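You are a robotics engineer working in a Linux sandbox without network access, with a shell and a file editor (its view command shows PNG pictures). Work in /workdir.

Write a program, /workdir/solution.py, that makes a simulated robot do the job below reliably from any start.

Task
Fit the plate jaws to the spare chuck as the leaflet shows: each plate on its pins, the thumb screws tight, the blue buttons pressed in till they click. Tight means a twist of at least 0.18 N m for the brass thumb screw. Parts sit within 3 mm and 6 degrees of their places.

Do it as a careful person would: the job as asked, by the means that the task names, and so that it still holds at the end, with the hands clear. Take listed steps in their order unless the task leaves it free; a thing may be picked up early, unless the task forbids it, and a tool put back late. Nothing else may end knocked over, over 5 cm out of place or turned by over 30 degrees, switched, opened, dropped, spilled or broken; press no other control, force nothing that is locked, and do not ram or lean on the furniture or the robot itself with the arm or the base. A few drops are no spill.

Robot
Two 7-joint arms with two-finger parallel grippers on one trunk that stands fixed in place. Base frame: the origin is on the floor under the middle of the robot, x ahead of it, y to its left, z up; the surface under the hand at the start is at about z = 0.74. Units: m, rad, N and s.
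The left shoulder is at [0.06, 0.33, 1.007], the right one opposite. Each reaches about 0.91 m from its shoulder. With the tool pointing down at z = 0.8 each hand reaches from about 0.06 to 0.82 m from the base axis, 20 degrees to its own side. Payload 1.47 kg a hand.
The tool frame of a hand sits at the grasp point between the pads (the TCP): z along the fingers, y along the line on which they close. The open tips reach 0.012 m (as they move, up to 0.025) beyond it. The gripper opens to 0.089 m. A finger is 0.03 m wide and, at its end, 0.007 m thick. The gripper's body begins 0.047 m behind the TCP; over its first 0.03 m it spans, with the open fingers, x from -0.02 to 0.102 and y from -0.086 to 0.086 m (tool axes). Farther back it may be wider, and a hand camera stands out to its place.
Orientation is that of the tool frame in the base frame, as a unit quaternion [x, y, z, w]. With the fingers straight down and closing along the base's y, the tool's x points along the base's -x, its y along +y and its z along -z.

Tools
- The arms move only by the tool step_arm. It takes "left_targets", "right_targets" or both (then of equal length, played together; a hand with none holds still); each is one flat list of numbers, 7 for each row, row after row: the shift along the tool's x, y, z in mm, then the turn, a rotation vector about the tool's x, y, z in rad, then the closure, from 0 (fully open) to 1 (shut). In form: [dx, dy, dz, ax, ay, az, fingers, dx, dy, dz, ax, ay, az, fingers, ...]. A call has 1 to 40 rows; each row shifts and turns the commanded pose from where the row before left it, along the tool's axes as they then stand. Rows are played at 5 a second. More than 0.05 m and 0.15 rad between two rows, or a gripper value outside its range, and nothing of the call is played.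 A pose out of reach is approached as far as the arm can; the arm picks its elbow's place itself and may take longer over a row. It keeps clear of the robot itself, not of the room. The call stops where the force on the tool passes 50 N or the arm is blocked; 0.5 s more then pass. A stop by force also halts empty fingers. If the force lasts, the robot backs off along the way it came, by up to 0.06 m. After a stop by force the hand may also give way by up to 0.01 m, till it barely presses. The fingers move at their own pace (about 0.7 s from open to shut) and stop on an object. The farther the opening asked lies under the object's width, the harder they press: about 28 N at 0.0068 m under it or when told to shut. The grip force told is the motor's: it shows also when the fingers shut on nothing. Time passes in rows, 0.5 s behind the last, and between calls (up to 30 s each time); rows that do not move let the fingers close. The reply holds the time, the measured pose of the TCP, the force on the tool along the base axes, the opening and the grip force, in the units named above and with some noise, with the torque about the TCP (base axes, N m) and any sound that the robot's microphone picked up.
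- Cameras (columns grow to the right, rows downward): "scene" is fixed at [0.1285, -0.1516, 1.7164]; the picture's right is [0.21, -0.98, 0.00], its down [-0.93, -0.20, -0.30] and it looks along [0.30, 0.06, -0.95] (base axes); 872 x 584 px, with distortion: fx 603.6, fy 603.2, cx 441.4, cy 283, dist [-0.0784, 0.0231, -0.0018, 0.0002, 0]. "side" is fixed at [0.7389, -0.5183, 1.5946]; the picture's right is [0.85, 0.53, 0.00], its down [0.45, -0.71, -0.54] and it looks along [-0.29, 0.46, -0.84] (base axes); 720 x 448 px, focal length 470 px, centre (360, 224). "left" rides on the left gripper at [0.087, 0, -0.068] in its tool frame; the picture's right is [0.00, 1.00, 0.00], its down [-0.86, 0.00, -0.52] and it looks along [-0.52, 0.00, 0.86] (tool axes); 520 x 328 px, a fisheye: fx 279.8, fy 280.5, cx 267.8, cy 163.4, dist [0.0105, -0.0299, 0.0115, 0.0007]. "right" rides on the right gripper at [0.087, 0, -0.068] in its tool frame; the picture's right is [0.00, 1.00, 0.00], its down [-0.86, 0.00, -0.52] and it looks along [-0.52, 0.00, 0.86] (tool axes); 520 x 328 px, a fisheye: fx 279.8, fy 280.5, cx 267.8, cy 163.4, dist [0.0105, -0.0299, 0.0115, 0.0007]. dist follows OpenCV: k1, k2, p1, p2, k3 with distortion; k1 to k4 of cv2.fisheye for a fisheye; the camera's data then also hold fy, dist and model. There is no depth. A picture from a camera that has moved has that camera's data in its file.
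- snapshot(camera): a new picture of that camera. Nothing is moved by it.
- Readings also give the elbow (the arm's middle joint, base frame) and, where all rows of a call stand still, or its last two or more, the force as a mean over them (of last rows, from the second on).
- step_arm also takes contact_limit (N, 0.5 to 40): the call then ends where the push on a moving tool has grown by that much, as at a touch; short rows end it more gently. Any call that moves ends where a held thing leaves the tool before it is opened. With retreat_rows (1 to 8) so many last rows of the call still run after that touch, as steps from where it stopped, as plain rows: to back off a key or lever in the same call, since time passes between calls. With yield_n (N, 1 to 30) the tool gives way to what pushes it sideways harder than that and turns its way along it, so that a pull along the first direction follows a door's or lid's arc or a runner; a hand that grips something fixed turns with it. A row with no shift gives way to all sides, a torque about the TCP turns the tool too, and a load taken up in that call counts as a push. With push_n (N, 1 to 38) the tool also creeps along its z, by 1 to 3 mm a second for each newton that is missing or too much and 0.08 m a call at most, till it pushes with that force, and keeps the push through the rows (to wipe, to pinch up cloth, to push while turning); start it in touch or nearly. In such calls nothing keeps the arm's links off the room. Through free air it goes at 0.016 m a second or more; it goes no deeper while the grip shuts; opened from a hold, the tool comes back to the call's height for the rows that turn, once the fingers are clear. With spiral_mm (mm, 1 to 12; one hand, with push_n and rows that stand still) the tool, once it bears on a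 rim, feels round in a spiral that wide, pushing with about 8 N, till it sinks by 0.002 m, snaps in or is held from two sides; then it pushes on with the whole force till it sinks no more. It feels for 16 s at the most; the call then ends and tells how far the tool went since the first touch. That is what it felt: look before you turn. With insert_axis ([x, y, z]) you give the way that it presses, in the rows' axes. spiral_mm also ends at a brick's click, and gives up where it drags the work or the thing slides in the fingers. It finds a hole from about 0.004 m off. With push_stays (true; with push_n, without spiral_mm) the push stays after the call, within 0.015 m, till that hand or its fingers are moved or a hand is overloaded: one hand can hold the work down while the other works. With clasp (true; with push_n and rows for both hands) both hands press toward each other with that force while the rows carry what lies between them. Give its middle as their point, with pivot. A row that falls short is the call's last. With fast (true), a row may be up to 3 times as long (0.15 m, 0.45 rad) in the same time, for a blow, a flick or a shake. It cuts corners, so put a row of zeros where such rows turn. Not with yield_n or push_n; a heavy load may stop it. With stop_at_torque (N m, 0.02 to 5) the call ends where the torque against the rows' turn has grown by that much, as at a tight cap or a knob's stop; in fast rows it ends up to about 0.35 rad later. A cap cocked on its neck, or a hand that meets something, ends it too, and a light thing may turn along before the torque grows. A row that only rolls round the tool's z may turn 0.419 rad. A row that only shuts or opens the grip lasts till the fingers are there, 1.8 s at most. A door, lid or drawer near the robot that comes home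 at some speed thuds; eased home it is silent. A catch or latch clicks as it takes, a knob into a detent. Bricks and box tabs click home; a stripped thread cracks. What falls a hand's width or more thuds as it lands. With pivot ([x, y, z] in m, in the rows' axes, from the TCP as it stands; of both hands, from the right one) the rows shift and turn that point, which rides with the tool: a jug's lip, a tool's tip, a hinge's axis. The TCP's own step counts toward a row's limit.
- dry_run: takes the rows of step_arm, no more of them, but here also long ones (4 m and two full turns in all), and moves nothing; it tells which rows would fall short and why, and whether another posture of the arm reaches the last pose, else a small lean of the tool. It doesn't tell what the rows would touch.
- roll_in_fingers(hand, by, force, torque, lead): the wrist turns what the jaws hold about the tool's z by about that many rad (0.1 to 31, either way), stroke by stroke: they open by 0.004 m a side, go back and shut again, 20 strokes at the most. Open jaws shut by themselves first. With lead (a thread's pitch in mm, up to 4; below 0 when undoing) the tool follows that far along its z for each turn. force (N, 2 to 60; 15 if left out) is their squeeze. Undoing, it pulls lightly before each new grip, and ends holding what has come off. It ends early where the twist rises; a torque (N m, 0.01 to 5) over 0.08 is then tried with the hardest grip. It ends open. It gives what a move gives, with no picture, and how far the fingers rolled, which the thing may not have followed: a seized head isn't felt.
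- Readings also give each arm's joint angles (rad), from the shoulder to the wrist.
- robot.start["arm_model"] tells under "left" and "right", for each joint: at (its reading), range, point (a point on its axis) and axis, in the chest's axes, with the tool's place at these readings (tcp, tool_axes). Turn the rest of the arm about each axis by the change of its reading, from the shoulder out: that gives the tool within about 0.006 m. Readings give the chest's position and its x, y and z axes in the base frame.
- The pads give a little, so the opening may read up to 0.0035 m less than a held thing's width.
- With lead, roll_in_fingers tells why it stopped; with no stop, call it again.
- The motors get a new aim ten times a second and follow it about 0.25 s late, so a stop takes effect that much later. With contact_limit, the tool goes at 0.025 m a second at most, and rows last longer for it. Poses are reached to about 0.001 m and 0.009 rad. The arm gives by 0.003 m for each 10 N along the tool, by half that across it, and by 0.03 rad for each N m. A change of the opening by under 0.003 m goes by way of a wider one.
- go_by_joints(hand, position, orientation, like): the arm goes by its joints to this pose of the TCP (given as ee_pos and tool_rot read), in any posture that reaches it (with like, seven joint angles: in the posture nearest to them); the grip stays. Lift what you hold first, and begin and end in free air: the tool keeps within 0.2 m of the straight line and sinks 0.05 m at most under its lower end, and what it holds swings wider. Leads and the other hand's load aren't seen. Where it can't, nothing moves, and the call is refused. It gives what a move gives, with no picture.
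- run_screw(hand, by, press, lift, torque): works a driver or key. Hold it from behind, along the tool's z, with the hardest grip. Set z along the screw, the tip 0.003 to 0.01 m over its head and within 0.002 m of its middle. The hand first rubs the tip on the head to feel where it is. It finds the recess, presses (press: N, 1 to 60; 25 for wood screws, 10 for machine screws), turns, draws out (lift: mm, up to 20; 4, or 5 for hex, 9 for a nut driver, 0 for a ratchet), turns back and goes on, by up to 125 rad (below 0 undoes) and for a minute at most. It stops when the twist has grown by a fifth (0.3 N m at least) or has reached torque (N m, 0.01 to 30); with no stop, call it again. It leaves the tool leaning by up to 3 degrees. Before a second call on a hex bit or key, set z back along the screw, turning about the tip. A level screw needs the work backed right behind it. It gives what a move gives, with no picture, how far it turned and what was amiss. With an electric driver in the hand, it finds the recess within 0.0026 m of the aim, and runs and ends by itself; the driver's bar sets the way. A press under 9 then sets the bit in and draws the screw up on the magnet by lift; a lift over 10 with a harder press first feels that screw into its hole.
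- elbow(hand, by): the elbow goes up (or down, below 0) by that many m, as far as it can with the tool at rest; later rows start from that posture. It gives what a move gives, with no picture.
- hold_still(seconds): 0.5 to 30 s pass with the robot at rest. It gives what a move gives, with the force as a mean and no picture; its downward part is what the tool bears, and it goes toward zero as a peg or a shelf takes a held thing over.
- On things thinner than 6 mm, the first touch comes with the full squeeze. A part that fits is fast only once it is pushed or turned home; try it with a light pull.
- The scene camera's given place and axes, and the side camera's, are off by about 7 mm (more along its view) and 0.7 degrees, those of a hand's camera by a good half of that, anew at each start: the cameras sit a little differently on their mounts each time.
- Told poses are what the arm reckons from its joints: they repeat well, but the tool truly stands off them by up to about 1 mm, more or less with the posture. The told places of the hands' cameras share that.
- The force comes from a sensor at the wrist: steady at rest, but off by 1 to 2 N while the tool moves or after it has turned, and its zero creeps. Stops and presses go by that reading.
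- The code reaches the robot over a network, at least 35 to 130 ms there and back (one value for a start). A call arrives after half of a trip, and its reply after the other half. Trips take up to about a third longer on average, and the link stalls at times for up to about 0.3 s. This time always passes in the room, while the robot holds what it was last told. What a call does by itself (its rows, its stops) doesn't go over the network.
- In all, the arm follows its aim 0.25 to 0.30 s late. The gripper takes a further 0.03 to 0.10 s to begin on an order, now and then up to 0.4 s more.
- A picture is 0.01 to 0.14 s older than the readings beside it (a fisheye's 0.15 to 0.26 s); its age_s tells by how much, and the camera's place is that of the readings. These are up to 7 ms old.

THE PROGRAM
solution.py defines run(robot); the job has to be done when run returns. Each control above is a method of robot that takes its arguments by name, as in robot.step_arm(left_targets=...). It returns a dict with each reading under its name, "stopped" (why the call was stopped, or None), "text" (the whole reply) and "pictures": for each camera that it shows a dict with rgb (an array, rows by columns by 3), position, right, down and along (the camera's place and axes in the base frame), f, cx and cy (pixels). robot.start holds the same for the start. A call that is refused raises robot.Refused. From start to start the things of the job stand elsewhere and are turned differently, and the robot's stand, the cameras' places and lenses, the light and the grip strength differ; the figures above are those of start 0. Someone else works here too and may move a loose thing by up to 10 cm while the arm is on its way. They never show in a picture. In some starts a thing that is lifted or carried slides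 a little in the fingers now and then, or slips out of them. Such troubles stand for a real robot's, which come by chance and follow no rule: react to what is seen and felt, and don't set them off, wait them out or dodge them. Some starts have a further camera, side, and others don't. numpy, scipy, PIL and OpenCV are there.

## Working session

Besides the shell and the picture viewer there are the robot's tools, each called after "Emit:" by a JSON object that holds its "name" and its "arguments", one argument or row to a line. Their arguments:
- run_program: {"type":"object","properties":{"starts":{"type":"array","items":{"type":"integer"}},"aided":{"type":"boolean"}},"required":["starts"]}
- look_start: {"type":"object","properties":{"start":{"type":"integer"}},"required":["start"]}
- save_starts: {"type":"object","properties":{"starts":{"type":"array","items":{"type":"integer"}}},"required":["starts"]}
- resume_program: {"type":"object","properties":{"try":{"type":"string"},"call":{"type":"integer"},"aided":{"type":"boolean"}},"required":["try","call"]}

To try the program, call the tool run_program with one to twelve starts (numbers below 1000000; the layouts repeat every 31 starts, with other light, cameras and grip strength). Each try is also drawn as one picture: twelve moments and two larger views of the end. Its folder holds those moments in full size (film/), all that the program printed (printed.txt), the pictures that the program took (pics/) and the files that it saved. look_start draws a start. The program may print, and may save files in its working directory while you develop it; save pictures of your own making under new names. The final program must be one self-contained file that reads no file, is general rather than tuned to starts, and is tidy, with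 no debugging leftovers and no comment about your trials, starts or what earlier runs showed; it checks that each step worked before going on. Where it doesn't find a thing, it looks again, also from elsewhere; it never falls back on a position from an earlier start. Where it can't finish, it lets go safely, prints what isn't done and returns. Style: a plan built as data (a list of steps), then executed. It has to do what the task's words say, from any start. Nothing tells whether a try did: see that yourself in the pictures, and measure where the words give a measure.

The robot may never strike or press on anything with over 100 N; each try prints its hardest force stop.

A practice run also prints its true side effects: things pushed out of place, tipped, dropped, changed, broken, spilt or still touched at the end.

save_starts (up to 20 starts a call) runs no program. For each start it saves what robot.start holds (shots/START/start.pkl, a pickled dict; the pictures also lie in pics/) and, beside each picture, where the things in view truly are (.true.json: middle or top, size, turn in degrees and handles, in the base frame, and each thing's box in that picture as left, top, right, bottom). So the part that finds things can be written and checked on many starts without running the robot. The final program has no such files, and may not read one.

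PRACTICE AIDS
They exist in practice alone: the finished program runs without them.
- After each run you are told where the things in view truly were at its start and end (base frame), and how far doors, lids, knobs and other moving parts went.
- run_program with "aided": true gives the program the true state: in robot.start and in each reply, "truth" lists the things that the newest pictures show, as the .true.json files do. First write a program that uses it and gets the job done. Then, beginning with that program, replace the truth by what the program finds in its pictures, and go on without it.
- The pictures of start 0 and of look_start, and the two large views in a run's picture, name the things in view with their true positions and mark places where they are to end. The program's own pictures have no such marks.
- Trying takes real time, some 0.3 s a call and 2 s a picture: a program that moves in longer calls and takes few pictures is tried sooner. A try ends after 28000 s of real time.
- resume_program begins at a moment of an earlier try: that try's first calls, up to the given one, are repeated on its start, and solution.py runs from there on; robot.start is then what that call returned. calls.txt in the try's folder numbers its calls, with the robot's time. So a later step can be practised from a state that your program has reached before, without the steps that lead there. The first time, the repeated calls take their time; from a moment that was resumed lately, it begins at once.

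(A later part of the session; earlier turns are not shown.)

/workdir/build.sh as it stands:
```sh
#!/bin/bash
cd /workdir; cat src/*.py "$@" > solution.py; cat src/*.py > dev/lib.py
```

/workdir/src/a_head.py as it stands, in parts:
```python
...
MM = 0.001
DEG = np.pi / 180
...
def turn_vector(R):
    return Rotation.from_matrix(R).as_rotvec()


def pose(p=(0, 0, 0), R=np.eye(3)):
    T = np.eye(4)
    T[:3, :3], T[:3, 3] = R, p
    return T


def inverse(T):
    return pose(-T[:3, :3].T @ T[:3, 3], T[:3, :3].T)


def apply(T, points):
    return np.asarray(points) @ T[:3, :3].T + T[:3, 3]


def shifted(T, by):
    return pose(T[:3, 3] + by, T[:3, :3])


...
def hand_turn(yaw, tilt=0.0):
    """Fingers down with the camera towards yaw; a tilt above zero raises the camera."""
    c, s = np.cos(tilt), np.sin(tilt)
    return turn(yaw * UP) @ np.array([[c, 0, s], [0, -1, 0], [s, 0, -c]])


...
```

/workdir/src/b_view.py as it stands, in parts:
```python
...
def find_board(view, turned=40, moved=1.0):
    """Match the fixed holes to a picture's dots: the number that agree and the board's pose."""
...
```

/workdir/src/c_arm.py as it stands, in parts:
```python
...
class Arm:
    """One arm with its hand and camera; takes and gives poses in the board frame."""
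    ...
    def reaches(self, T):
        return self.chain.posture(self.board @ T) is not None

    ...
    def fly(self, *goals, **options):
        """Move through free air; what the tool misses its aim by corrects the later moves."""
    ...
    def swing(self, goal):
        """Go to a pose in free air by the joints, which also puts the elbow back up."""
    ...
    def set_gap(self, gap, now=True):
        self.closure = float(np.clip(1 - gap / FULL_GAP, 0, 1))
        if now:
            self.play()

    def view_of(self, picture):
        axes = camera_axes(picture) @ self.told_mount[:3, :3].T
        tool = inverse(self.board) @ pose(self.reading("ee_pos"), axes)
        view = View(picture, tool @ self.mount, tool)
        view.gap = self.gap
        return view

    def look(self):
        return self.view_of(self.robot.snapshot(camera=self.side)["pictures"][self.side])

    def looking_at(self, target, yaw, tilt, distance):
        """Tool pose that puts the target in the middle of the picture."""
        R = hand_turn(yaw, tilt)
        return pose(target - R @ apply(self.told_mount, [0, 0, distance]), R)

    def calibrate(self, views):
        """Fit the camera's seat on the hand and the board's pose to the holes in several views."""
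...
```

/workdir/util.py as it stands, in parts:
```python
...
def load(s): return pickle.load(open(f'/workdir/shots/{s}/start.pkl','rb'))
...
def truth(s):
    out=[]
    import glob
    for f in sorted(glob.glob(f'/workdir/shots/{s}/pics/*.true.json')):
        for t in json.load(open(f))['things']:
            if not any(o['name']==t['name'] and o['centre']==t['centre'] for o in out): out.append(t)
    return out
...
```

```bash
cd /workdir && cat src/a_head.py src/b_view.py src/c_arm.py
```

```text
"""Fit the plate jaws to the spare chuck: four plates, four thumb screws, eight buttons.

Lengths are in metres and angles in radians. Places are given in the board frame: its origin
is on the table under the chuck's axis, x points to the leaflet, y to the plates' side, z up.
"""
from dataclasses import dataclass, field
from itertools import combinations, product

import cv2
import numpy as np
from scipy.ndimage import map_coordinates
from scipy.optimize import least_squares
from scipy.spatial import cKDTree
from scipy.spatial.transform import Rotation

MM = 0.001
DEG = np.pi / 180
UP = np.array([0.0, 0.0, 1.0])


class Trouble(Exception):
    """A step did not work out; it may be tried again."""


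# ---------------------------------------------------------------- poses

def turn(vector):
    """Rotation matrix of a rotation vector."""
    return cv2.Rodrigues(np.asarray(vector, float))[0]


def turn_vector(R):
    return Rotation.from_matrix(R).as_rotvec()


def pose(p=(0, 0, 0), R=np.eye(3)):
    T = np.eye(4)
    T[:3, :3], T[:3, 3] = R, p
    return T


def inverse(T):
    return pose(-T[:3, :3].T @ T[:3, 3], T[:3, :3].T)


def apply(T, points):
    return np.asarray(points) @ T[:3, :3].T + T[:3, 3]


def shifted(T, by):
    return pose(T[:3, 3] + by, T[:3, :3])


def unit(v):
    return v / (np.linalg.norm(v, axis=-1, keepdims=True) + 1e-12)


def wrap(angle):
    return (angle + np.pi) % (2 * np.pi) - np.pi


def angle_between(a, b):
    return float(np.arccos(np.clip(np.dot(a, b), -1, 1)))


def hand_turn(yaw, tilt=0.0):
    """Fingers down with the camera towards yaw; a tilt above zero raises the camera."""
    c, s = np.cos(tilt), np.sin(tilt)
    return turn(yaw * UP) @ np.array([[c, 0, s], [0, -1, 0], [s, 0, -c]])


def hand_yaw(R):
    return np.arctan2(R[0, 1], -R[1, 1])


# ---------------------------------------------------------------- the kit's dimensions

TABLE_HEIGHT = 0.74
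BOARD_TOP = 12 * MM
JAW_TOP = 71.8 * MM
JAW_RADIUS = 54 * MM
PIN_HEIGHT = 7 * MM
PLATE_THICKNESS = 10 * MM
PLATE_WIDTH = 55 * MM
PLATE_TOP = JAW_TOP + PLATE_THICKNESS
PLATE_REST_TOP = 30 * MM

# Holes as x, y, z, radius.
BUTTON_RACK = np.array([[x, y, 24.6, 3.65] for x, y in product((-99.6, -47.6, 4.4), (-239.1, -187.1, -135.1))
                        if (x, y) != (4.4, -239.1)]) * MM
SCREW_RACK = np.array([[x, y, 33.9, 3.65] for x, y in product((60.4, 118.4), (-220, -150))]) * MM
JAW_HOLES = np.array([[JAW_RADIUS * c, JAW_RADIUS * s, JAW_TOP, 3.25 * MM]
                      for c, s in ((1, 0), (0, 1), (-1, 0), (0, -1))])
FIXED_HOLES = np.vstack([BUTTON_RACK, SCREW_RACK, JAW_HOLES])

# A plate's frame: origin on its top face at the screw hole, x towards its round edge.
PLATE_HOLES = np.array([[0, 0, 0, 3.08], [0, -13, 0, 2.88], [0, 13, 0, 2.88],
                        [21, -36, 0, 3.08], [21, 36, 0, 3.08]]) * MM
PLATE_MIDDLE = 13.5 * MM


def seat_of(jaw):
    """Pose of a plate that sits on the jaw at this angle."""
    R = turn(jaw * UP)
    return pose(R @ [JAW_RADIUS, 0, PLATE_TOP], R)


def holes_of(plate):
    return np.c_[apply(plate, PLATE_HOLES[:, :3]), PLATE_HOLES[:, 3]]


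# ---------------------------------------------------------------- pictures

class View:
    """A picture of a hand's fisheye camera, with the poses of the camera and of the tool."""

    def __init__(self, picture, camera, tool):
        self.rgb = np.asarray(picture["rgb"])
        self.gray = self.rgb.astype(np.float32).mean(axis=2)
        self.focal = np.array([picture["f"], picture["fy"]])
        self.centre = np.array([picture["cx"], picture["cy"]])
        self.dist = np.asarray(picture["dist"], float)
        self.camera, self.tool = camera, tool
        self.gap = None
        self.cache = {}

    @property
    def eye(self):
        return self.camera[:3, 3]

    def spread(self, angle):
        t, k = np.minimum(angle * angle, 2.5), self.dist
        return 1 + t * (k[0] + t * (k[1] + t * (k[2] + t * k[3])))

    def project(self, points, camera=None):
        camera = self.camera if camera is None else camera
        q = (np.asarray(points) - camera[:3, 3]) @ camera[:3, :3]
        r = np.hypot(q[..., 0], q[..., 1]) + 1e-12
        angle = np.arctan2(r, q[..., 2])
        return q[..., :2] * (angle * self.spread(angle) / r)[..., None] * self.focal + self.centre

    def ray(self, pixels):
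        xy = (np.asarray(pixels, float) - self.centre) / self.focal
        r = np.hypot(xy[..., 0], xy[..., 1]) + 1e-12
        angle = r
        for _ in range(6):
            angle = r / self.spread(angle)
        q = np.concatenate([xy * (np.sin(angle) / r)[..., None], np.cos(angle)[..., None]], axis=-1)
        return q @ self.camera[:3, :3].T

    def hit(self, pixels, height):
        """Where the pixels' rays meet the level plane at this height."""
        ray = self.ray(pixels)
        return self.eye + ray * ((height - self.eye[2]) / np.minimum(ray[..., 2], -1e-3))[..., None]

    def inside(self, pixels, border=3):
        rows, columns = self.gray.shape
        return np.all((pixels > border) & (pixels < [columns - 1 - border, rows - 1 - border]), axis=-1)

    def shift(self, by):
        self.camera, self.tool = shifted(self.camera, by), shifted(self.tool, by)

    def dots(self):
        """Pixels of small dark round spots."""
        if "dots" not in self.cache:
            gray = cv2.GaussianBlur(self.gray, (0, 0), 0.6)
            ground = cv2.morphologyEx(gray, cv2.MORPH_CLOSE, cv2.getStructuringElement(cv2.MORPH_ELLIPSE, (23, 23)))
            depth = (ground - gray) / (ground + 8)
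            found = []
            for level in (0.5, 0.3):
                _, _, stats, centres = cv2.connectedComponentsWithStats((depth > level).astype(np.uint8))
                for (_, _, w, h, area), centre in zip(stats[1:], centres[1:]):
                    if (4 <= area <= 400 and max(w, h) <= 2.6 * min(w, h) and area >= 0.55 * w * h
                            and all(np.hypot(*(centre - other)) > 3 for other in found)):
                        found.append(centre)
            self.cache["dots"] = np.array(found).reshape(-1, 2)
        return self.cache["dots"]

    def rim(self, centre, radius, R=np.eye(3), reach=1.6 * MM):
        """Pixel of the middle of a hole's rim near this place, or None if no clean rim shows."""
        angles = np.linspace(0, 2 * np.pi, 24, endpoint=False)
        ring = np.c_[np.cos(angles), np.sin(angles)]
        terms = np.c_[ring, np.ones(len(ring))]
        radii = radius + np.linspace(-reach, reach, 33)
        for _ in range(3):
            pixels = self.project(centre + (ring @ R[:, :2].T)[:, None] * radii[:, None])
            if not self.inside(pixels, 1).all():
                return None
            gray = sample(self.gray, pixels)
            slope = cv2.GaussianBlur(np.gradient(gray, axis=1), (0, 0), 1.5, sigmaY=0.01)
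            near = np.abs(np.arange(len(radii)) - slope.argmax(axis=1)[:, None]) < 9
            weight = np.clip(slope - 0.5 * slope.max(axis=1, keepdims=True), 0, None) * near
            edge = (weight * radii).sum(axis=1) / (weight.sum(axis=1) + 1e-9)
            trust = np.ones(len(ring))
            for _ in range(4):
                circle = np.linalg.lstsq(terms * trust[:, None], edge * trust, rcond=None)[0]
                miss = terms @ circle - edge
                trust = 1 / np.sqrt(1 + (miss / (0.15 * MM)) ** 2)
            centre = centre + R[:, :2] @ circle[:2]
        pixel_size = np.linalg.norm(centre - self.eye) / self.focal[0]
        clean = (np.quantile(np.abs(miss), 0.7) < 0.12 * MM + 0.2 * pixel_size
                 and abs(circle[2] - radius) < 0.4 * MM + 0.3 * pixel_size
                 and np.median(gray[:, 2] / (gray[:, -1] + 1)) < 0.85)
        return self.project(centre) if clean else None

    def match(self, holes, within, R=np.eye(3)):
        """The holes that show within this distance of their places, and their pixels."""
        kept, pixels = [], []
        for index, hole in enumerate(holes):
            centre, sight = hole[:3], hole[:3] - self.eye
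            if -np.dot(unit(sight), R[:, 2]) < 0.45 or not self.inside(self.project(centre)):
                continue
            starts = [centre]
            if len(self.dots()):
                rays = self.ray(self.dots())
                places = self.eye + rays * (sight @ R[:, 2] / np.minimum(rays @ R[:, 2], -1e-3))[:, None]
                nearest = places[np.linalg.norm(places - centre, axis=1).argmin()]
                if np.linalg.norm(nearest - centre) < within:
                    starts.insert(0, nearest)
            for start in starts:
                pixel = self.rim(start, hole[3], R)
                if pixel is not None and np.linalg.norm(np.cross(self.ray(pixel), sight)) < within:
                    kept.append(index)
                    pixels.append(pixel)
                    break
        return np.array(kept, int), np.array(pixels).reshape(-1, 2)


def sample(image, pixels):
    return map_coordinates(image, [pixels[..., 1], pixels[..., 0]], order=1, mode="nearest")


def nudge(x):
    """The small pose change given by a shift in mm and a rotation vector in mrad."""
    return pose(x[:3] * MM, turn(x[3:6] * 0.001))


def find_board(view, turned=40, moved=1.0):
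    """Match the fixed holes to a picture's dots: the number that agree and the board's pose."""
    best = (0, None)
    if len(view.dots()) < 6:
        return best
    levels, level = np.unique(FIXED_HOLES[:, 2], return_inverse=True)
    seen = np.array([view.hit(view.dots(), z)[:, :2] for z in levels])[level]
    for yaw in sorted(np.arange(-turned, turned + 1, 2) * DEG, key=abs):
        votes = seen - (FIXED_HOLES[:, :3] @ turn(yaw * UP).T)[:, None, :2]
        tries = votes[:len(BUTTON_RACK) + len(SCREW_RACK)].reshape(-1, 2)
        tries = tries[np.abs(tries).max(axis=1) < moved]
        misses = np.transpose([cKDTree(own).query(tries)[0] for own in votes])
        scores = np.clip(1.3 - misses / (8 * MM), 0, 1).sum(axis=1)
        if len(tries) and scores.max() > best[0] + 0.05:
            best = (scores.max(), pose([*tries[scores.argmax()], 0], turn(yaw * UP)))
    return best


# ---------------------------------------------------------------- the arms

FULL_GAP = 88.8 * MM


def tip_reach(gap):
    """How far the finger tips reach beyond the TCP at this opening."""
    return np.sqrt((55 * MM) ** 2 - (gap / 2 - 8.9 * MM) ** 2) - 30.4 * MM


class Chain:
    """The kinematics of one arm, in the base frame."""

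    def __init__(self, start, side):
        model, chest = start["arm_model"][side], np.array(start["chest position"])
        self.at, self.limits = np.array(model["at"]), np.array(model["range"])
        self.points, self.axes = np.array(model["point"]) + chest, unit(np.array(model["axis"]))
        self.tool = pose(model["tcp"] + chest, Rotation.from_matrix(np.transpose(model["tool_axes"])).as_matrix())
        self.sense = self.axes[0, 2]

    def forward(self, q):
        T, points, axes = np.eye(4), [], []
        for point, axis, angle in zip(self.points, self.axes, q - self.at):
            points.append(apply(T, point))
            axes.append(T[:3, :3] @ axis)
            R = turn(axis * angle)
            T = T @ pose(point - R @ point, R)
        return T @ self.tool, np.array(points), np.array(axes)

    def bearing(self, p):
        return np.arctan2(p[1] - self.points[0, 1], p[0] - self.points[0, 0])

    def posture(self, T):
        """Joint angles for this pose with the elbow up, or None if they come near a limit."""
        bearing = self.bearing(T[:3, 3])
        q = np.array([self.sense * bearing, 0.2, 0, 1.9, 0, 1.1, self.sense * wrap(bearing - hand_yaw(T[:3, :3]))])
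        free = [0, 1, 3, 4, 5, 6]
        for _ in range(40):
            now, points, axes = self.forward(q)
            miss = np.r_[T[:3, 3] - now[:3, 3], 0.3 * turn_vector(T[:3, :3] @ now[:3, :3].T)]
            if np.linalg.norm(miss) < 0.5 * MM:
                easy = 0.65 < q[3] < 2.95 and abs(q[4]) < 1.7 and 0.25 < q[5] < 2.6 and abs(q[6]) < 2.7
                return q if easy and abs(q[1]) < 1.8 else None
            J = np.vstack([np.cross(axes, now[:3, 3] - points).T, 0.3 * axes.T])[:, free]
            step = np.linalg.solve(J.T @ J + 1e-4 * np.eye(6), J.T @ miss)
            q[free] += step * min(1, 0.4 / np.abs(step).max())
        return None


class Arm:
    """One arm with its hand and camera; takes and gives poses in the board frame."""

    def __init__(self, robot, side):
        self.robot, self.side = robot, side
        self.chain = Chain(robot.start, side)
        self.board = pose([0, 0, TABLE_HEIGHT])
        self.closure = 0.0
        self.reply = robot.start
        self.aim = self.measured()
        picture = robot.start["pictures"][side]
        self.told_mount = inverse(self.chain.tool) @ pose(picture["position"], camera_axes(picture))
        self.mount = self.told_mount

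    def reading(self, name):
        return np.array(self.reply[f"{self.side}_{name}"])

    def measured(self):
        return pose(self.reading("ee_pos"), Rotation.from_quat(self.reading("tool_rot")).as_matrix())

    @property
    def pose(self):
        return inverse(self.board) @ self.measured()

    @property
    def gap(self):
        return float(self.reading("finger_gap"))

    @property
    def force(self):
        return self.board[:3, :3].T @ self.reading("ft_force")

    def heard(self, sound):
        return sound in str(self.reply.get("heard", ""))

    def reaches(self, T):
        return self.chain.posture(self.board @ T) is not None

    def take(self, reply, kept=False):
        """Note a reply. Unless the aim is known to be kept, the tool's pose is the new aim."""
        self.reply = reply
        if reply["stopped"] or not kept:
            self.aim = self.measured()
        return reply

    def play(self, aims=(), rest=1, **options):
        """Send the tool through these base frame poses, one row each."""
        aims = list(aims) + [aims[-1] if len(aims) else self.aim] * rest
        for first in range(0, len(aims), 40):
            rows = []
            for aim in aims[first:first + 40]:
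                step = inverse(self.aim) @ aim
                rows += [*step[:3, 3] / MM, *turn_vector(step[:3, :3]), self.closure]
                self.aim = aim
            reply = self.robot.step_arm(**{f"{self.side}_targets": [float(x) for x in rows]}, **options)
            if self.take(reply, kept="push_n" not in options)["stopped"]:
                break
        return self.reply

    def way(self, start, goal, stride):
        """Poses along a straight line; the hand turns the way round that its last joint allows."""
        ends = []
        for T in (start, goal):
            bearing, yaw = self.chain.bearing(T[:3, 3]), hand_yaw(T[:3, :3])
            ends.append((bearing - wrap(bearing - yaw), turn(-yaw * UP) @ T[:3, :3]))
        (yaw0, lean0), (yaw1, lean1) = ends
        lean, shift = turn_vector(lean0.T @ lean1), goal[:3, 3] - start[:3, 3]
        count = max(np.linalg.norm(shift) / stride, np.hypot(yaw1 - yaw0, np.linalg.norm(lean)) / 0.13, 1)
        return [pose(start[:3, 3] + s * shift, turn((yaw0 + s * (yaw1 - yaw0)) * UP) @ lean0 @ turn(s * lean))
                for s in np.linspace(0, 1, int(np.ceil(count)) + 1)[1:]]

    def move(self, *goals, stride=40 * MM, rest=1, **options):
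        aims = [self.aim]
        for goal in goals:
            aims += self.way(aims[-1], self.board @ goal, stride)
        return self.play(aims[1:], rest, **options)

    def fly(self, *goals, **options):
        """Move through free air; what the tool misses its aim by corrects the later moves."""
        stopped = self.move(*goals, **options)["stopped"]
        off = inverse(self.aim) @ self.measured()
        far = np.linalg.norm(off[:3, 3]) > 3 * MM or np.linalg.norm(turn_vector(off[:3, :3])) > 1.5 * DEG
        share = 1.0 if far else 0.5
        self.aim = self.aim @ pose(share * off[:3, 3], turn(share * turn_vector(off[:3, :3])))
        if stopped:
            raise Trouble(f"the {self.side} arm was stopped: {stopped}")

    def swing(self, goal):
        """Go to a pose in free air by the joints, which also puts the elbow back up."""
        T = self.board @ goal
        q = self.chain.posture(T)
        if q is None:
            raise Trouble(f"the {self.side} arm cannot reach a pose")
        self.take(self.robot.go_by_joints(hand=self.side, position=T[:3, 3].tolist(), like=q.tolist(),
                                          orientation=Rotation.from_matrix(T[:3, :3]).as_quat().tolist()))

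    def set_gap(self, gap, now=True):
        self.closure = float(np.clip(1 - gap / FULL_GAP, 0, 1))
        if now:
            self.play()

    def view_of(self, picture):
        axes = camera_axes(picture) @ self.told_mount[:3, :3].T
        tool = inverse(self.board) @ pose(self.reading("ee_pos"), axes)
        view = View(picture, tool @ self.mount, tool)
        view.gap = self.gap
        return view

    def look(self):
        return self.view_of(self.robot.snapshot(camera=self.side)["pictures"][self.side])

    def looking_at(self, target, yaw, tilt, distance):
        """Tool pose that puts the target in the middle of the picture."""
        R = hand_turn(yaw, tilt)
        return pose(target - R @ apply(self.told_mount, [0, 0, distance]), R)

    def calibrate(self, views):
        """Fit the camera's seat on the hand and the board's pose to the holes in several views."""
        for view in views:
            score, found = find_board(view, turned=2, moved=0.04)
            if score >= 5:
                view.camera = inverse(found) @ view.camera
        for within in (6 * MM, 3 * MM, 1.5 * MM):
            matches = [view.match(FIXED_HOLES, within) for view in views]
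            if sum(len(kept) >= 3 for kept, _ in matches) < 4:
                raise Trouble(f"the {self.side} camera shows too few holes")

            def tools(x):
                return [shifted(inverse(nudge(x[6:12])) @ view.tool, own * MM)
                        for view, own in zip(views, x[12:].reshape(-1, 3))]

            def misses(x):
                mount = self.mount @ nudge(x[:6])
                return np.concatenate([(view.project(FIXED_HOLES[kept, :3], tool @ mount) - pixels).ravel()
                                       for view, tool, (kept, pixels) in zip(views, tools(x), matches)]
                                      + [x[:6] * 0.01, x[9:11] * 0.2, x[12:] * 0.4])

            x = least_squares(misses, np.zeros(12 + 3 * len(views)), loss="soft_l1", f_scale=0.3).x
            self.mount, self.board = self.mount @ nudge(x[:6]), self.board @ nudge(x[6:12])
            for view, tool in zip(views, tools(x)):
                view.tool, view.camera = inverse(nudge(x[6:12])) @ view.tool, tool @ self.mount
        for view in views:
            view.tool = view.camera @ inverse(self.mount)


def camera_axes(picture):
    return Rotation.from_matrix(np.transpose([picture["right"], picture["down"], picture["along"]])).as_matrix()
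```

```bash
cd /workdir && cat util.py dev/rec.py dev/fits.py dev/e6.py dev/rep.py dev/mkstate.py dev/pics.py dev/t7.py dev/t1.py dev/t6.py dev/e8.py dev/e9.py
```

```text
import pickle, numpy as np, cv2, json
from PIL import Image
def load(s): return pickle.load(open(f'/workdir/shots/{s}/start.pkl','rb'))
def up(im,k): return cv2.resize(im,None,fx=k,fy=k,interpolation=cv2.INTER_CUBIC)
def save(n,im): Image.fromarray(im).save('/workdir/v/'+n+'.png')
def truth(s):
    out=[]
    import glob
    for f in sorted(glob.glob(f'/workdir/shots/{s}/pics/*.true.json')):
        for t in json.load(open(f))['things']:
            if not any(o['name']==t['name'] and o['centre']==t['centre'] for o in out): out.append(t)
    return out
def grid(ims,n):
    ims=list(ims)
    while len(ims)%n: ims.append(ims[0]*0)
    return np.vstack([np.hstack(ims[i:i+n]) for i in range(0,len(ims),n)])
def rd(p): return np.array(Image.open(p).convert('RGB'))
def gridlines(im,x1,y1,res,step=0.02,org=(0,0)):
    im=im.copy(); H,W=im.shape[:2]; ov=im.copy()
    for x in np.arange(-1,1,step):
        r=int(round((x1-x-org[0])/res))
        if 0<=r<H: cv2.line(ov,(0,r),(W,r),(255,0,0),1); cv2.putText(im,'%d'%round(x*1000),(2,r-2),0,0.4,(255,255,0),1); cv2.putText(ov,'%d'%round(x*1000),(2,r-2),0,0.4,(255,255,0),1)
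        c=int(round((y1-x-org[1])/res))
        if 0<=c<W: cv2.line(ov,(c,0),(c,H),(255,0,0),1); cv2.putText(im,'%d'%round(x*1000),(c+2,10),0,0.4,(255,255,0),1);cv2.putText(ov,'%d'%round(x*1000),(c+2,10),0,0.4,(255,255,0),1)
    return cv2.addWeighted(im,0.65,ov,0.35,0)
import pickle, time, traceback
np.set_printoptions(precision=2, suppress=True, linewidth=200)
class Rec:
    def __init__(s, robot):
        s.r=robot; s.start=robot.start; s.Refused=robot.Refused; s.log=[('start',{},robot.start)]; s.t0=time.time(); s.extra={}
    def __getattr__(s, name):
        def f(**k):
            r=getattr(s.r,name)(**k); s.log.append((name,k,r))
            if r.get('stopped') or r.get('heard'): print('   [%d] %s stopped=%s heard=%s'%(len(s.log)-1,name,r.get('stopped'),r.get('heard')))
            return r
        return f
    def dump(s):
        pickle.dump((s.log,s.extra),open('log.pkl','wb'))
        print('calls',len(s.log),'real',round(time.time()-s.t0))
def recorded(fn):
    def run(robot):
        r=Rec(robot)
        try: fn(r)
        except Exception: print(traceback.format_exc())
        finally: r.dump()
    return run
def show(a,tag=''):
    T=a.pose
    print('[%d] %-10s p'%(len(a.robot.log)-1,tag),T[:3,3]*1e3,'yaw %.2f'%(hand_yaw(T[:3,:3])/DEG),'lean',T[:2,2]/DEG,'F',a.force,'T',a.reading('ft_torque'),'gap %.1f'%(a.gap*1e3),'t',a.reply.get('t'))
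def fit_plate(view, guess, within=4*MM, tilt_trust=0.02):
    for within in (within, 1.5*MM):
        kept, pixels = view.match(holes_of(guess), within, guess[:3,:3])
        if len(kept) < 3: return None, 0
        def misses(x):
            return np.r_[(view.project(holes_of(guess@nudge(x))[kept,:3])-pixels).ravel(), x[3:5]*tilt_trust]
        r = least_squares(misses, np.zeros(6), loss='soft_l1', f_scale=0.3)
        guess = guess@nudge(r.x)
    return guess, (len(kept), np.sqrt(np.mean(r.fun[:2*len(kept)]**2)))

def register(view, holes, within=3*MM):
    """shift of the camera that makes the known holes fit"""
    total=np.eye(4)
    for within in (within,1.5*MM):
        kept,pixels=view.match(holes,within)
        if len(kept)<2: return None
        def moved(x):
            c=view.tool[:3,3]; R=turn(x[3:]*0.001)
            return pose(c-R@c+x[:3]*MM,R)
        def misses(x):
            return np.r_[(view.project(holes[kept,:3],moved(x)@view.camera)-pixels).ravel(), x[:3]*0.1, x[3:]*0.05]
        r=least_squares(misses,np.zeros(6),loss='soft_l1',f_scale=0.3)
        D=moved(r.x); view.camera=D@view.camera; view.tool=D@view.tool; total=D@total
    return kept, np.sqrt(np.mean(r.fun[:2*len(kept)]**2)), total

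def fit_plate(view, guess, within=4*MM, tilt_trust=0.02):
    for within in (within, 1.5*MM):
        kept, pixels = view.match(holes_of(guess), within, guess[:3,:3])
        if len(kept) < 3: return None, 0
        def misses(x):
            return np.r_[(view.project(holes_of(guess@nudge(x))[kept,:3])-pixels).ravel(), x[3:5]*tilt_trust]
        r = least_squares(misses, np.zeros(6), loss='soft_l1', f_scale=0.3)
        guess = guess@nudge(r.x)
    return guess, (len(kept), np.sqrt(np.mean(r.fun[:2*len(kept)]**2)))

def register(view, holes, within=3*MM):
    """shift of the camera that makes the known holes fit"""
    total=np.eye(4)
    for within in (within,1.5*MM):
        kept,pixels=view.match(holes,within)
        if len(kept)<2: return None
        def moved(x):
            c=view.tool[:3,3]; R=turn(x[3:]*0.001)
            return pose(c-R@c+x[:3]*MM,R)
        def misses(x):
            return np.r_[(view.project(holes[kept,:3],moved(x)@view.camera)-pixels).ravel(), x[:3]*0.1, x[3:]*0.05]
        r=least_squares(misses,np.zeros(6),loss='soft_l1',f_scale=0.3)
        D=moved(r.x); view.camera=D@view.camera; view.tool=D@view.tool; total=D@total
    return kept, np.sqrt(np.mean(r.fun[:2*len(kept)]**2)), total

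@recorded
def run(robot):
    L,Rr=Arm(robot,'left'),Arm(robot,'right')
    v=Rr.view_of(robot.start['pictures']['right']); sc,B=find_board(v); print(sc,B[:3,3])
    L.board=Rr.board=Rr.board@B
    base=lambda p,yaw: inverse(L.board)@pose(p,hand_turn(yaw))
    L.swing(base([0.35,0.40,1.0],-90*DEG))
    views=[]
    for tx,ty,yaw,tilt,d in [(0,-150,90,25,260),(0,-150,0,10,230),(0,-130,-90,0,260),(-40,-170,-90,25,200),(20,-150,60,0,220)]:
        T=Rr.looking_at(np.array([tx,ty,25])*MM,yaw*DEG,tilt*DEG,d*MM); print(T[:3,3],Rr.reaches(T))
        Rr.move(T); show(Rr); views.append(Rr.look())
    t=time.process_time(); Rr.calibrate(views); print('cal',time.process_time()-t, Rr.board[:3,3]*1e3, turn_vector(Rr.board[:3,:3])/DEG, (inverse(Rr.told_mount)@Rr.mount)[:3,3]*1e3)
    Rr.move(base([0.35,-0.42,1.0],90*DEG))
    L.board=Rr.board
    views=[]
    for tx,ty,yaw,tilt,d in [(0,-60,-90,25,260),(0,-70,-40,10,260),(0,-70,20,0,260),(0,-80,90,0,260),(0,-60,90,0,210)]:
        T=L.looking_at(np.array([tx,ty,45])*MM,yaw*DEG,tilt*DEG,d*MM); print(T[:3,3],L.reaches(T))
        if not L.reaches(T): continue
        L.move(T); show(L); views.append(L.look())
    t=time.process_time(); L.calibrate(views); print('cal',time.process_time()-t, L.board[:3,3]*1e3, turn_vector(L.board[:3,:3])/DEG, (inverse(L.told_mount)@L.mount)[:3,3]*1e3)
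    robot.extra.update(Lb=L.board,Lm=L.mount,Rb=Rr.board,Rm=Rr.mount)
    # plate
    P=pose([-62.2*MM,157.8*MM,PLATE_REST_TOP],turn(-90*DEG*UP))
    def grip_pose(P,side,up=0):
        yaw=np.arctan2(P[1,0],P[0,0])+side*90*DEG
        return pose(apply(P,[PLATE_MIDDLE,0,0.0134+up]),hand_turn(yaw))
    L.set_gap(73*MM,False)
    L.move(grip_pose(P,1,0.06)); v=L.look(); P,q=fit_plate(v,P); print('plate',P[:3,3]*1e3,turn_vector(P[:3,:3])/DEG,q)
    L.move(grip_pose(P,1),stride=0.025); show(L); 
    L.set_gap(0); L.play([],rest=3); show(L,'shut')
    L.move(grip_pose(P,1,0.015),grip_pose(P,1,0.09),stride=0.02); show(L,'lifted')
    v=L.look(); H,q=fit_plate(v,v.tool@inverse(grip_pose(P,1))@P); H=inverse(v.tool)@H; print('held',H[:3,3]*1e3,turn_vector(H[:3,:3])/DEG,q)
    S=seat_of(90*DEG)
    L.move(shifted(S,[0,0,0.03])@inverse(H)); show(L)
    goal=shifted(S,[0,0,0.0095])@inverse(H)
    L.move(goal); show(L)
    for i in range(3):
        v=L.look(); r=register(v,FIXED_HOLES); print('reg',r[0],r[1],(v.tool[:3,3]-L.pose[:3,3])*1e3)
        Pn,q=fit_plate(v,v.tool@H); print('plate',Pn[:3,3]*1e3,turn_vector(Pn[:3,:3])/DEG,q)
        H=inverse(v.tool)@Pn
        D=shifted(S,[0,0,0.0095])@inverse(Pn)
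        goal=D@L.pose
        L.move(goal); L.settle(goal); show(L,'aligned'); print(' miss',(goal[:3,3]-L.pose[:3,3])*1e3)
    v=L.look(); r=register(v,FIXED_HOLES); Pn,q=fit_plate(v,v.tool@H); print('plate',Pn[:3,3]*1e3,turn_vector(Pn[:3,:3])/DEG,q)
    L.play([shifted(L.aim,[0,0,-0.002*k]) for k in range(1,7)],contact_limit=12); show(L,'down')
    v=L.look(); r=register(v,FIXED_HOLES); Pn,q=fit_plate(v,v.tool@H); print('plate',Pn[:3,3]*1e3,turn_vector(Pn[:3,:3])/DEG,q)
import sys,glob; sys.path[:0]=['dev','.']
from lib import *
from util import *
np.set_printoptions(precision=2, suppress=True, linewidth=200)
def getlog(run):
    return pickle.load(open(glob.glob('/workdir/runs/'+run+'*')[0]+'/log.pkl','rb'))
class Fake:
    def __init__(s,start): s.start=start
def views_of(log,arms,want=None):
    out={}
    for i,(n,k,r) in enumerate(log):
        if n=='snapshot':
            if k['camera'] in arms and (want is None or i in want): out[i]=(k['camera'],arms[k['camera']].view_of(r['pictures'][k['camera']]))
        elif 'left_ee_pos' in r:
            for a in arms.values(): a.reply=r
    return out
def arms_of(log,extra=None):
    f=Fake(log[0][2]); arms={s:Arm(f,s) for s in ('left','right')}
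    if extra:
        for s,c in (('left','L'),('right','R')):
            if c+'b' in extra: arms[s].board=extra[c+'b']; arms[s].mount=extra[c+'m']
    return arms
# usage: mkstate.py RUN  -> dev/state.py with the calibration of that run
import sys,base64,pickle
from rep import *
log,ex=getlog(sys.argv[1]); arms=arms_of(log,ex)
st={s:dict(board=a.board.tolist(),mount=a.mount.tolist(),told_mount=a.told_mount.tolist()) for s,a in arms.items()}
open('/workdir/dev/state.py','w').write('STATE=%r\n'%st+'''
def restore(robot):
    out=[]
    for s in ('left','right'):
        if 'pictures' not in robot.start or s not in robot.start['pictures']:
            robot.start.setdefault('pictures',{})[s]=robot.r.snapshot(camera=s)['pictures'][s]
        a=Arm(robot,s)
        for k,v in STATE[s].items(): setattr(a,k,np.array(v))
        out.append(a)
    return out
''')
import sys; sys.path[:0]=['dev','.']
from util import *
def getlog(run): return pickle.load(open(f'/workdir/runs/{run}/log.pkl','rb'))
if __name__=='__main__':
    import glob
    run=glob.glob('/workdir/runs/'+sys.argv[1]+'*')[0].split('/')[-1]
    log,extra=getlog(run)
    want=[int(x) for x in sys.argv[3:]]
    ims=[]
    for i,(n,k,r) in enumerate(log):
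        if n=='snapshot' and (not want or i in want):
            im=np.array(list(r['pictures'].values())[0]['rgb']).copy()
            if im.shape[:2]!=(328,520): im=cv2.resize(im,(520,328))
            cv2.putText(im,str(i),(4,16),0,0.6,(255,255,0),2); ims.append(im)
    n=int(sys.argv[2]); g=grid(ims,n)
    if n==1 and len(ims)<=2: g=up(g,2)
    save('a',g); print(len(ims))
from t1 import *
from rep import Fake
import time
np.set_printoptions(precision=0,suppress=True)
RV=[(20,-230,90,25,270),(-70,-200,90,10,230),(110,-200,90,10,230),(20,-20,90,25,280),(90,-110,0,20,270),(-60,-110,0,20,270),(100,-10,-90,10,260),(-70,-10,-90,10,260),(20,-220,-90,25,270)]
LV=[(10,200,-90,25,280),(0,-40,-90,20,250),(0,0,0,15,280),(0,-70,90,0,260),(0,-30,90,10,210),(10,160,90,20,280)]
for s in range(31):
    st=load(s); c=chuck(s); o=''
    t=time.time()
    for side,VV in (('right',RV),('left',LV)):
        a=Arm(Fake(st),side); 
        if side=='right': sc,B=find_board(a.view_of(st['pictures'][side]))
        a.board=pose([*c,0.74])
        for x,y,yaw,tilt,d in VV: o+='.' if a.reaches(a.looking_at(np.array([x,y,25])*MM,yaw*DEG,tilt*DEG,d*MM)) else 'X'
        o+=' %s %4d '%(str(a.pose[:3,3]*1e3).ljust(18),hand_yaw(a.pose[:3,:3])/DEG)
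    print(s,o,'%.1f'%sc,(B[:2,3]-c)*1e3,'%.1f'%(time.time()-t))
import sys; sys.path[:0]=['dev','.']
from lib import *
from util import *
def chuck(s):
    P=np.array([t['centre'] for t in truth(s) if 'plate' in t['name']])
    return P.mean(0)[:2]-[0.0117,0.1912]
if __name__=='__main__':
  for s in range(31):
    st=load(s); c=chuck(s); ch=Chain(st,'left'); cr=Chain(st,'right')
    out=[]
    for jaw in (90,-90,0,180):
        S=seat_of(jaw*DEG); p=apply(S,[PLATE_MIDDLE,0,0])+[*c,0.74+0.013]
        o=''
        for C in (ch,cr):
            for yaw in (jaw+90,jaw-90):
                q=C.posture(pose(p,hand_turn(yaw*DEG)))
                o+= '%4.1f'%q[3] if q is not None else '  - '
            o+='|'
        out.append(o)
    print(s,np.round(c,3),' '.join(out), np.round(st['chest position'],3), len(truth(s)))
from rep import *
log,ex=getlog('009'); arms=arms_of(log,ex); V=views_of(log,arms)
def ortho(v,z,x0,x1,y0,y1,res=0.0004,step=0.02):
    X,Y=np.meshgrid(np.arange(x1,x0,-res),np.arange(y1,y0,-res),indexing='ij')
    uv=v.project(np.stack([X,Y,0*X+z],-1)).astype(np.float32)
    return gridlines(cv2.remap(v.rgb,uv[...,0],uv[...,1],cv2.INTER_CUBIC),x1,y1,res,step)
if __name__=='__main__':
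    ims=[ortho(V[i][1],z,-0.2,0.2,-0.36,-0.08,0.0005) for i,z in ((9,0.0246),(9,0.0339),(9,0.012),(7,0.012),(7,0.029),(7,0.0))]
    save('a',grid(ims,3))
def rep(r): print({k:v for k,v in r.items() if not k.startswith(('left_','right_','chest','text','pictures','left j','right j','stopped'))})
@recorded
def run(robot):
    L,R=restore(robot)
    R.set_gap(40*MM,False)
    R.move(shifted(R.pose,[0,0,0.05]))
    def at(p,tip,gap,yaw): return pose([p[0],p[1],tip+tip_reach(gap)],hand_turn(yaw*DEG))
    def go(T): R.move(T,stride=0.02); R.play([shifted(R.aim,(R.board@T)[:3,3]-R.measured()[:3,3])])
    for w,h,yaw in (([0.341,-0.021,0.752],[-0.036+0.001,0.0746+0.001],90),([0.555,-0.02,0.752],[0.036-0.002,0.0746],90)):
        p=apply(inverse(R.board),w); print(p*1e3)
        R.set_gap(40*MM,False)
        R.move(at(p,0.14,0.02,yaw)); R.look()
        go(at(p,0.07,0.02,yaw)); R.look()
        R.move(at(p,0.024,0.02,yaw),stride=0.02); show(R); R.look()
        R.set_gap(0); R.play([],rest=2); show(R,'shut'); R.look()
        R.move(at(p,0.14,0.02,yaw),stride=0.02); show(R); R.look()
        R.move(at(h,0.14,0.02,90)); show(R)
        go(at(h,0.0818+0.012+0.003,0.02,90)); show(R); R.look()
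        r=R.play([],rest=2,push_n=8,spiral_mm=3); rep(r); show(R,'spiral'); R.look()
        for k in range(6):
            R.play([shifted(R.aim,[0,0,-0.002])],rest=2); show(R,'push')
            if R.reply.get('heard'): break
        R.look()
        R.play([shifted(R.aim,[0,0,0.002*(k+1)+0.002])],rest=3); show(R,'pull')
        R.set_gap(30*MM); R.move(shifted(R.pose,[0,0,0.05])); R.look()
@recorded
def run(robot):
    L,R=restore(robot); L.closure=1
    S=seat_of(90*DEG)
    def see(tag):
        v=L.look(); kept,px=v.match(np.delete(FIXED_HOLES,13,0),3*MM); H=np.delete(FIXED_HOLES,13,0)[kept,:3]
        r=least_squares(lambda x:np.r_[(v.project(H-x*MM)-px).ravel(),x*0.1],np.zeros(3),loss='soft_l1',f_scale=0.2); v.shift(r.x*MM)
        P,q=fit_plate(v,S)
        if P is not None: print('   ',tag,kept,'plate',P[:3,3]*1e3,'normal',P[:2,2]/DEG,'yaw %.2f'%(np.arctan2(P[1,0],P[0,0])/DEG))
        return P
    def d(rows,c,tag):
        L.reply=robot.step_arm(left_targets=sum([[dx,dy,dz,0,0,az*DEG,c] for dx,dy,dz,az in rows],[])+[0,0,0,0,0,0,c]*1); show(L,tag)
    cl=lambda g:1-g/88.8
    d([(0,-0.3,-4,0)],1,'free')
    for dx,az,inw in [(0,0,2.5),(0.7,0,2.5),(-0.7,0,2.5),(0,0.4,2.5),(0,-0.4,2.5),(1.4,0,2.5),(-1.4,0,2.5),(0,0.8,2.5),(0,-0.8,2.5),(0,1.2,2.5),(0,0,1),(0,0,0.5)]:
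        print('variant',dx,az,inw)
        d([(dx,-inw,0,az),(0,0,0,0),(0,0,3,0)],1,'inward'); d([],cl(59),'open')
        if see('open') is None: return
        d([],1,'shut'); d([(-dx,inw,-3,-az)],1,'free')
```

View /workdir/start0/pics/000_scene.png

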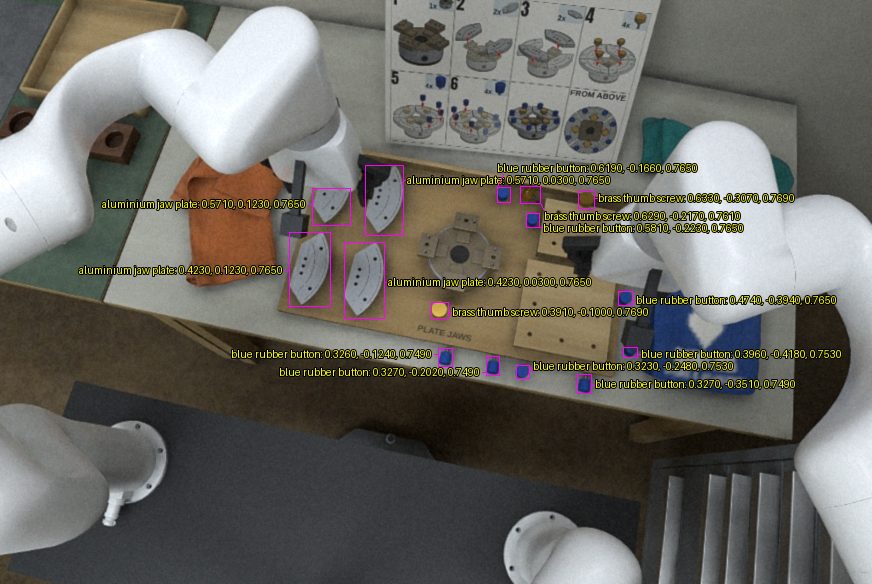

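View /workdir/start0/pics/000_right.png

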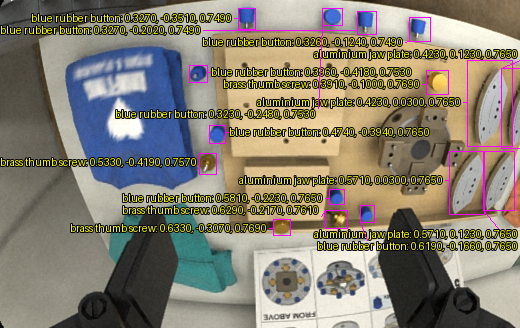

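```bash
cd /workdir && python3 -c "
from util import *
for t in truth(0): print(t)
print(json.load(open('shots/0/pics/000_scene.true.json')).keys()) if 0 else 0
"; ls shots/0/pics; ls runs/022_start1; head -c 1500 runs/022_start1/*.txt | head -80
```

```text
{'name': 'aluminium jaw plate', 'centre': [0.423, 0.123, 0.765], 'size': [0.055, 0.131, 0.01], 'yaw': -90.0, 'tilt': 0, 'foot_top_z': [0.76, 0.77], 'box': [297, -4, 356, 110]}
{'name': 'aluminium jaw plate', 'centre': [0.571, 0.123, 0.765], 'size': [0.055, 0.131, 0.01], 'yaw': -90.0, 'tilt': 0, 'foot_top_z': [0.76, 0.77], 'box': [294, 118, 338, 205]}
{'name': 'aluminium jaw plate', 'centre': [0.423, 0.03, 0.765], 'size': [0.055, 0.131, 0.01], 'yaw': -90.0, 'tilt': 0, 'foot_top_z': [0.76, 0.77], 'box': [216, -4, 267, 109]}
{'name': 'aluminium jaw plate', 'centre': [0.571, 0.03, 0.765], 'size': [0.055, 0.131, 0.01], 'yaw': -90.0, 'tilt': 0, 'foot_top_z': [0.76, 0.77], 'box': [225, 118, 267, 205]}
{'name': 'brass thumb screw', 'centre': [0.633, -0.307, 0.769], 'size': [0.026, 0.026, 0.034], 'yaw': 20.0, 'tilt': 3, 'foot_top_z': [0.751, 0.786], 'box': [54, 190, 68, 206]}
{'name': 'brass thumb screw', 'centre': [0.533, -0.419, 0.757], 'size': [0.026, 0.026, 0.034], 'yaw': -9.0, 'tilt': 180, 'foot_top_z': [0.74, 0.773], 'box': [6, 133, 22, 149]}
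{'name': 'brass thumb screw', 'centre': [0.629, -0.217, 0.761], 'size': [0.026, 0.026, 0.034], 'yaw': 10.0, 'tilt': 65, 'foot_top_z': [0.738, 0.785], 'box': [96, 186, 114, 205]}
{'name': 'brass thumb screw', 'centre': [0.391, -0.1, 0.769], 'size': [0.026, 0.026, 0.034], 'yaw': 16.0, 'tilt': 0, 'foot_top_z': [0.752, 0.786], 'box': [116, 24, 143, 50]}
{'name': 'blue rubber button', 'centre': [0.396, -0.418, 0.753], 'size': [0.02, 0.02, 0.026], 'yaw': -109.0, 'tilt': 180, 'foot_top_z': [0.74, 0.766], 'box': [-12, 64, 4, 82]}
{'name': 'blue rubber button', 'centre': [0.326, -0.124, 0.749], 'size': [0.02, 0.02, 0.026], 'yaw': -88.0, 'tilt': 86, 'foot_top_z': [0.734, 0.764], 'box': [106, -25, 131, 2]}
{'name': 'blue rubber button', 'centre': [0.474, -0.394, 0.765], 'size': [0.02, 0.02, 0.026], 'yaw': 41.0, 'tilt': 0, 'foot_top_z': [0.752, 0.779], 'box': [-1, 110, 13, 125]}
{'name': 'blue rubber button', 'centre': [0.327, -0.351, 0.749], 'size': [0.02, 0.02, 0.026], 'yaw': 83.0, 'tilt': 86, 'foot_top_z': [0.734, 0.765], 'box': [-1, 14, 20, 40]}
{'name': 'blue rubber button', 'centre': [0.581, -0.223, 0.765], 'size': [0.02, 0.02, 0.026], 'yaw': 161.0, 'tilt': 0, 'foot_top_z': [0.752, 0.779], 'box': [81, 163, 96, 179]}
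{'name': 'blue rubber button', 'centre': [0.619, -0.166, 0.765], 'size': [0.02, 0.02, 0.026], 'yaw': 134.0, 'tilt': 0, 'foot_top_z': [0.752, 0.779], 'box': [116, 183, 132, 200]}
{'name': 'blue rubber button', 'centre': [0.323, -0.248, 0.753], 'size': [0.02, 0.02, 0.026], 'yaw': -6.0, 'tilt': 0, 'foot_top_z': [0.74, 0.767], 'box': [35, -5, 59, 20]}
{'name': 'blue rubber button', 'centre': [0.327, -0.202, 0.749], 'size': [0.02, 0.02, 0.026], 'yaw': 87.0, 'tilt': 86, 'foot_top_z': [0.734, 0.764], 'box': [60, -12, 84, 16]}
000_left.json
000_left.png
000_left.true.json
000_right.json
000_right.png
000_right.true.json
000_scene.json
000_scene.png
000_scene.true.json
000_side.json
000_side.png
000_side.true.json
calls.txt
film
film.png
log.pkl
pics
printed.txt
solution.py
==> runs/022_start1/calls.txt <==
1 3.9 s go_by_joints
2 7.4 s step_arm
3 7.5 s snapshot
4 10.9 s step_arm
5 11.0 s snapshot
6 14.5 s step_arm
7 14.6 s snapshot
8 16.2 s step_arm
9 16.3 s snapshot
10 21.5 s step_arm
11 21.6 s snapshot
12 31.9 s step_arm
13 35.0 s step_arm
14 35.0 s snapshot
15 37.5 s step_arm
16 37.6 s snapshot
17 40.3 s step_arm
18 40.4 s snapshot
19 43.3 s step_arm
20 43.4 s snapshot
21 44.6 s step_arm
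22 44.7 s snapshot
23 58.1 s step_arm
24 58.2 s snapshot
25 59.7 s step_arm
26 61.5 s step_arm
27 62.8 s step_arm
28 64.7 s step_arm
29 64.8 s snapshot
30 70.7 s step_arm
31 71.7 s step_arm
32 71.8 s snapshot
33 73.0 s step_arm
34 73.8 s step_arm
35 74.7 s step_arm
36 75.5 s step_arm
37 76.4 s step_arm
38 77.2 s step_arm
39 78.1 s step_arm
40 78.2 s snapshot
41 79.3 s step_arm
42 80.2 s step_arm
43 81.1 s step_arm
44 81.9 s step_arm
45 82.8 s step_arm
46 83.6 s step_arm
47 84.5 s step_arm
48 84.6 s snapshot
49 85.7 s step_arm
50 86.6 s step_arm
51 87.4 s step_arm
52 88.3 s step_arm
53 89.1 s step_arm
54 90.0 s step_arm
55 90.8 s step_arm
56 90.9 s snapshot
57 93.1 s step_arm
58 93.2 s snapshot
59 93.3 s snapshot
60 94.4 s step_arm
61 96.6 s step_arm
62 97.7 s step_arm
63 98.9 s step_arm
64 102.4 s step_arm
65 106.0 s step_arm
66 107.2 s step_arm
67 108.7 s step_arm
68 110.0 s step_arm
69 111.0 s step_arm
70 112.8 s step_arm
71 114.3 s step_arm
72 114.4 s snapshot
73 115.5 s step_arm
74 115.6 s snapshot
75 117.1 s step_arm
76 117.2 s snapshot
77 123.0 s step_arm
78 123.1 s snapshot
79 123.2 s 
```

```bash
cd /workdir && cat > dev/e10.py <<'EOF'
RV=[(20,-230,90,25,270),(-70,-200,90,10,230),(110,-200,90,10,230),(20,-20,90,25,280),(90,-110,0,20,270),(-60,-110,0,20,270),(100,-10,-90,10,260),(-70,-10,-90,10,260),(20,-220,-90,25,270)]
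LV=[(10,200,-90,25,280),(0,-40,-90,20,250),(0,0,0,15,280),(0,-70,90,0,260),(0,-30,90,10,210),(10,160,90,20,280)]
@recorded
def run(robot):
    L,R=Arm(robot,'left'),Arm(robot,'right')
    v=R.view_of(robot.start['pictures']['right']); sc,B=find_board(v); print(sc,B[:3,3])
    L.board=R.board=R.board@B
    base=lambda p,yaw: inverse(L.board)@pose(p,hand_turn(yaw))
    L.swing(base([0.35,0.40,1.0],-90*DEG))
    things=[]
    def note(r):
        for t in r.get('truth',[]):
            if not any(o['name']==t['name'] and np.linalg.norm(np.subtract(o['centre'],t['centre']))<0.004 for o in things): things.append(t)
    def survey(a,VV):
        views=[]
        for tx,ty,yaw,tilt,d in VV:
            T=a.looking_at(np.array([tx,ty,25])*MM,yaw*DEG,tilt*DEG,d*MM)
            if not a.reaches(T): continue
            a.fly(T); views.append(a.look()); note(robot.log[-1][2])
        t=time.process_time(); a.calibrate(views); print('cal %.1f'%(time.process_time()-t), a.board[:3,3]*1e3, turn_vector(a.board[:3,:3])/DEG, (inverse(a.told_mount)@a.mount)[:3,3]*1e3,'real',round(time.time()-robot.t0))
    survey(R,RV)
    robot.extra.update(Rb=R.board,Rm=R.mount,nR=len(robot.log))
    parts=[t for t in things if 'plate' not in t['name']]
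    parts.sort(key=lambda t:-min(t['tilt'],5)-('screw' in t['name']))
    for k,t in enumerate(parts[:6]):
        p=apply(inverse(R.board),t['centre'])
        for yaw in ((90,-90,0) if k%2 else (-90,90,0)):
            T=pose([p[0],p[1],0.1],hand_turn(yaw*DEG))
            if R.reaches(T):
                R.set_gap(45*MM,False)
                R.fly(shifted(R.pose,[0,0,max(0,0.13-R.pose[2,3])]),shifted(T,[0,0,0.03]),T); R.look(); break
    R.fly(shifted(R.pose,[0,0,0.08]),base([0.35,-0.42,1.0],90*DEG))
    robot.snapshot(camera='scene')
    L.board=R.board
    robot.extra.update(nL=len(robot.log))
    survey(L,LV)
    robot.extra.update(Lb=L.board,Lm=L.mount,things=things)
    print(len(things),'t',L.reply['t'])
EOF
./build.sh dev/rec.py dev/e10.py
```

```text
(no output)
```

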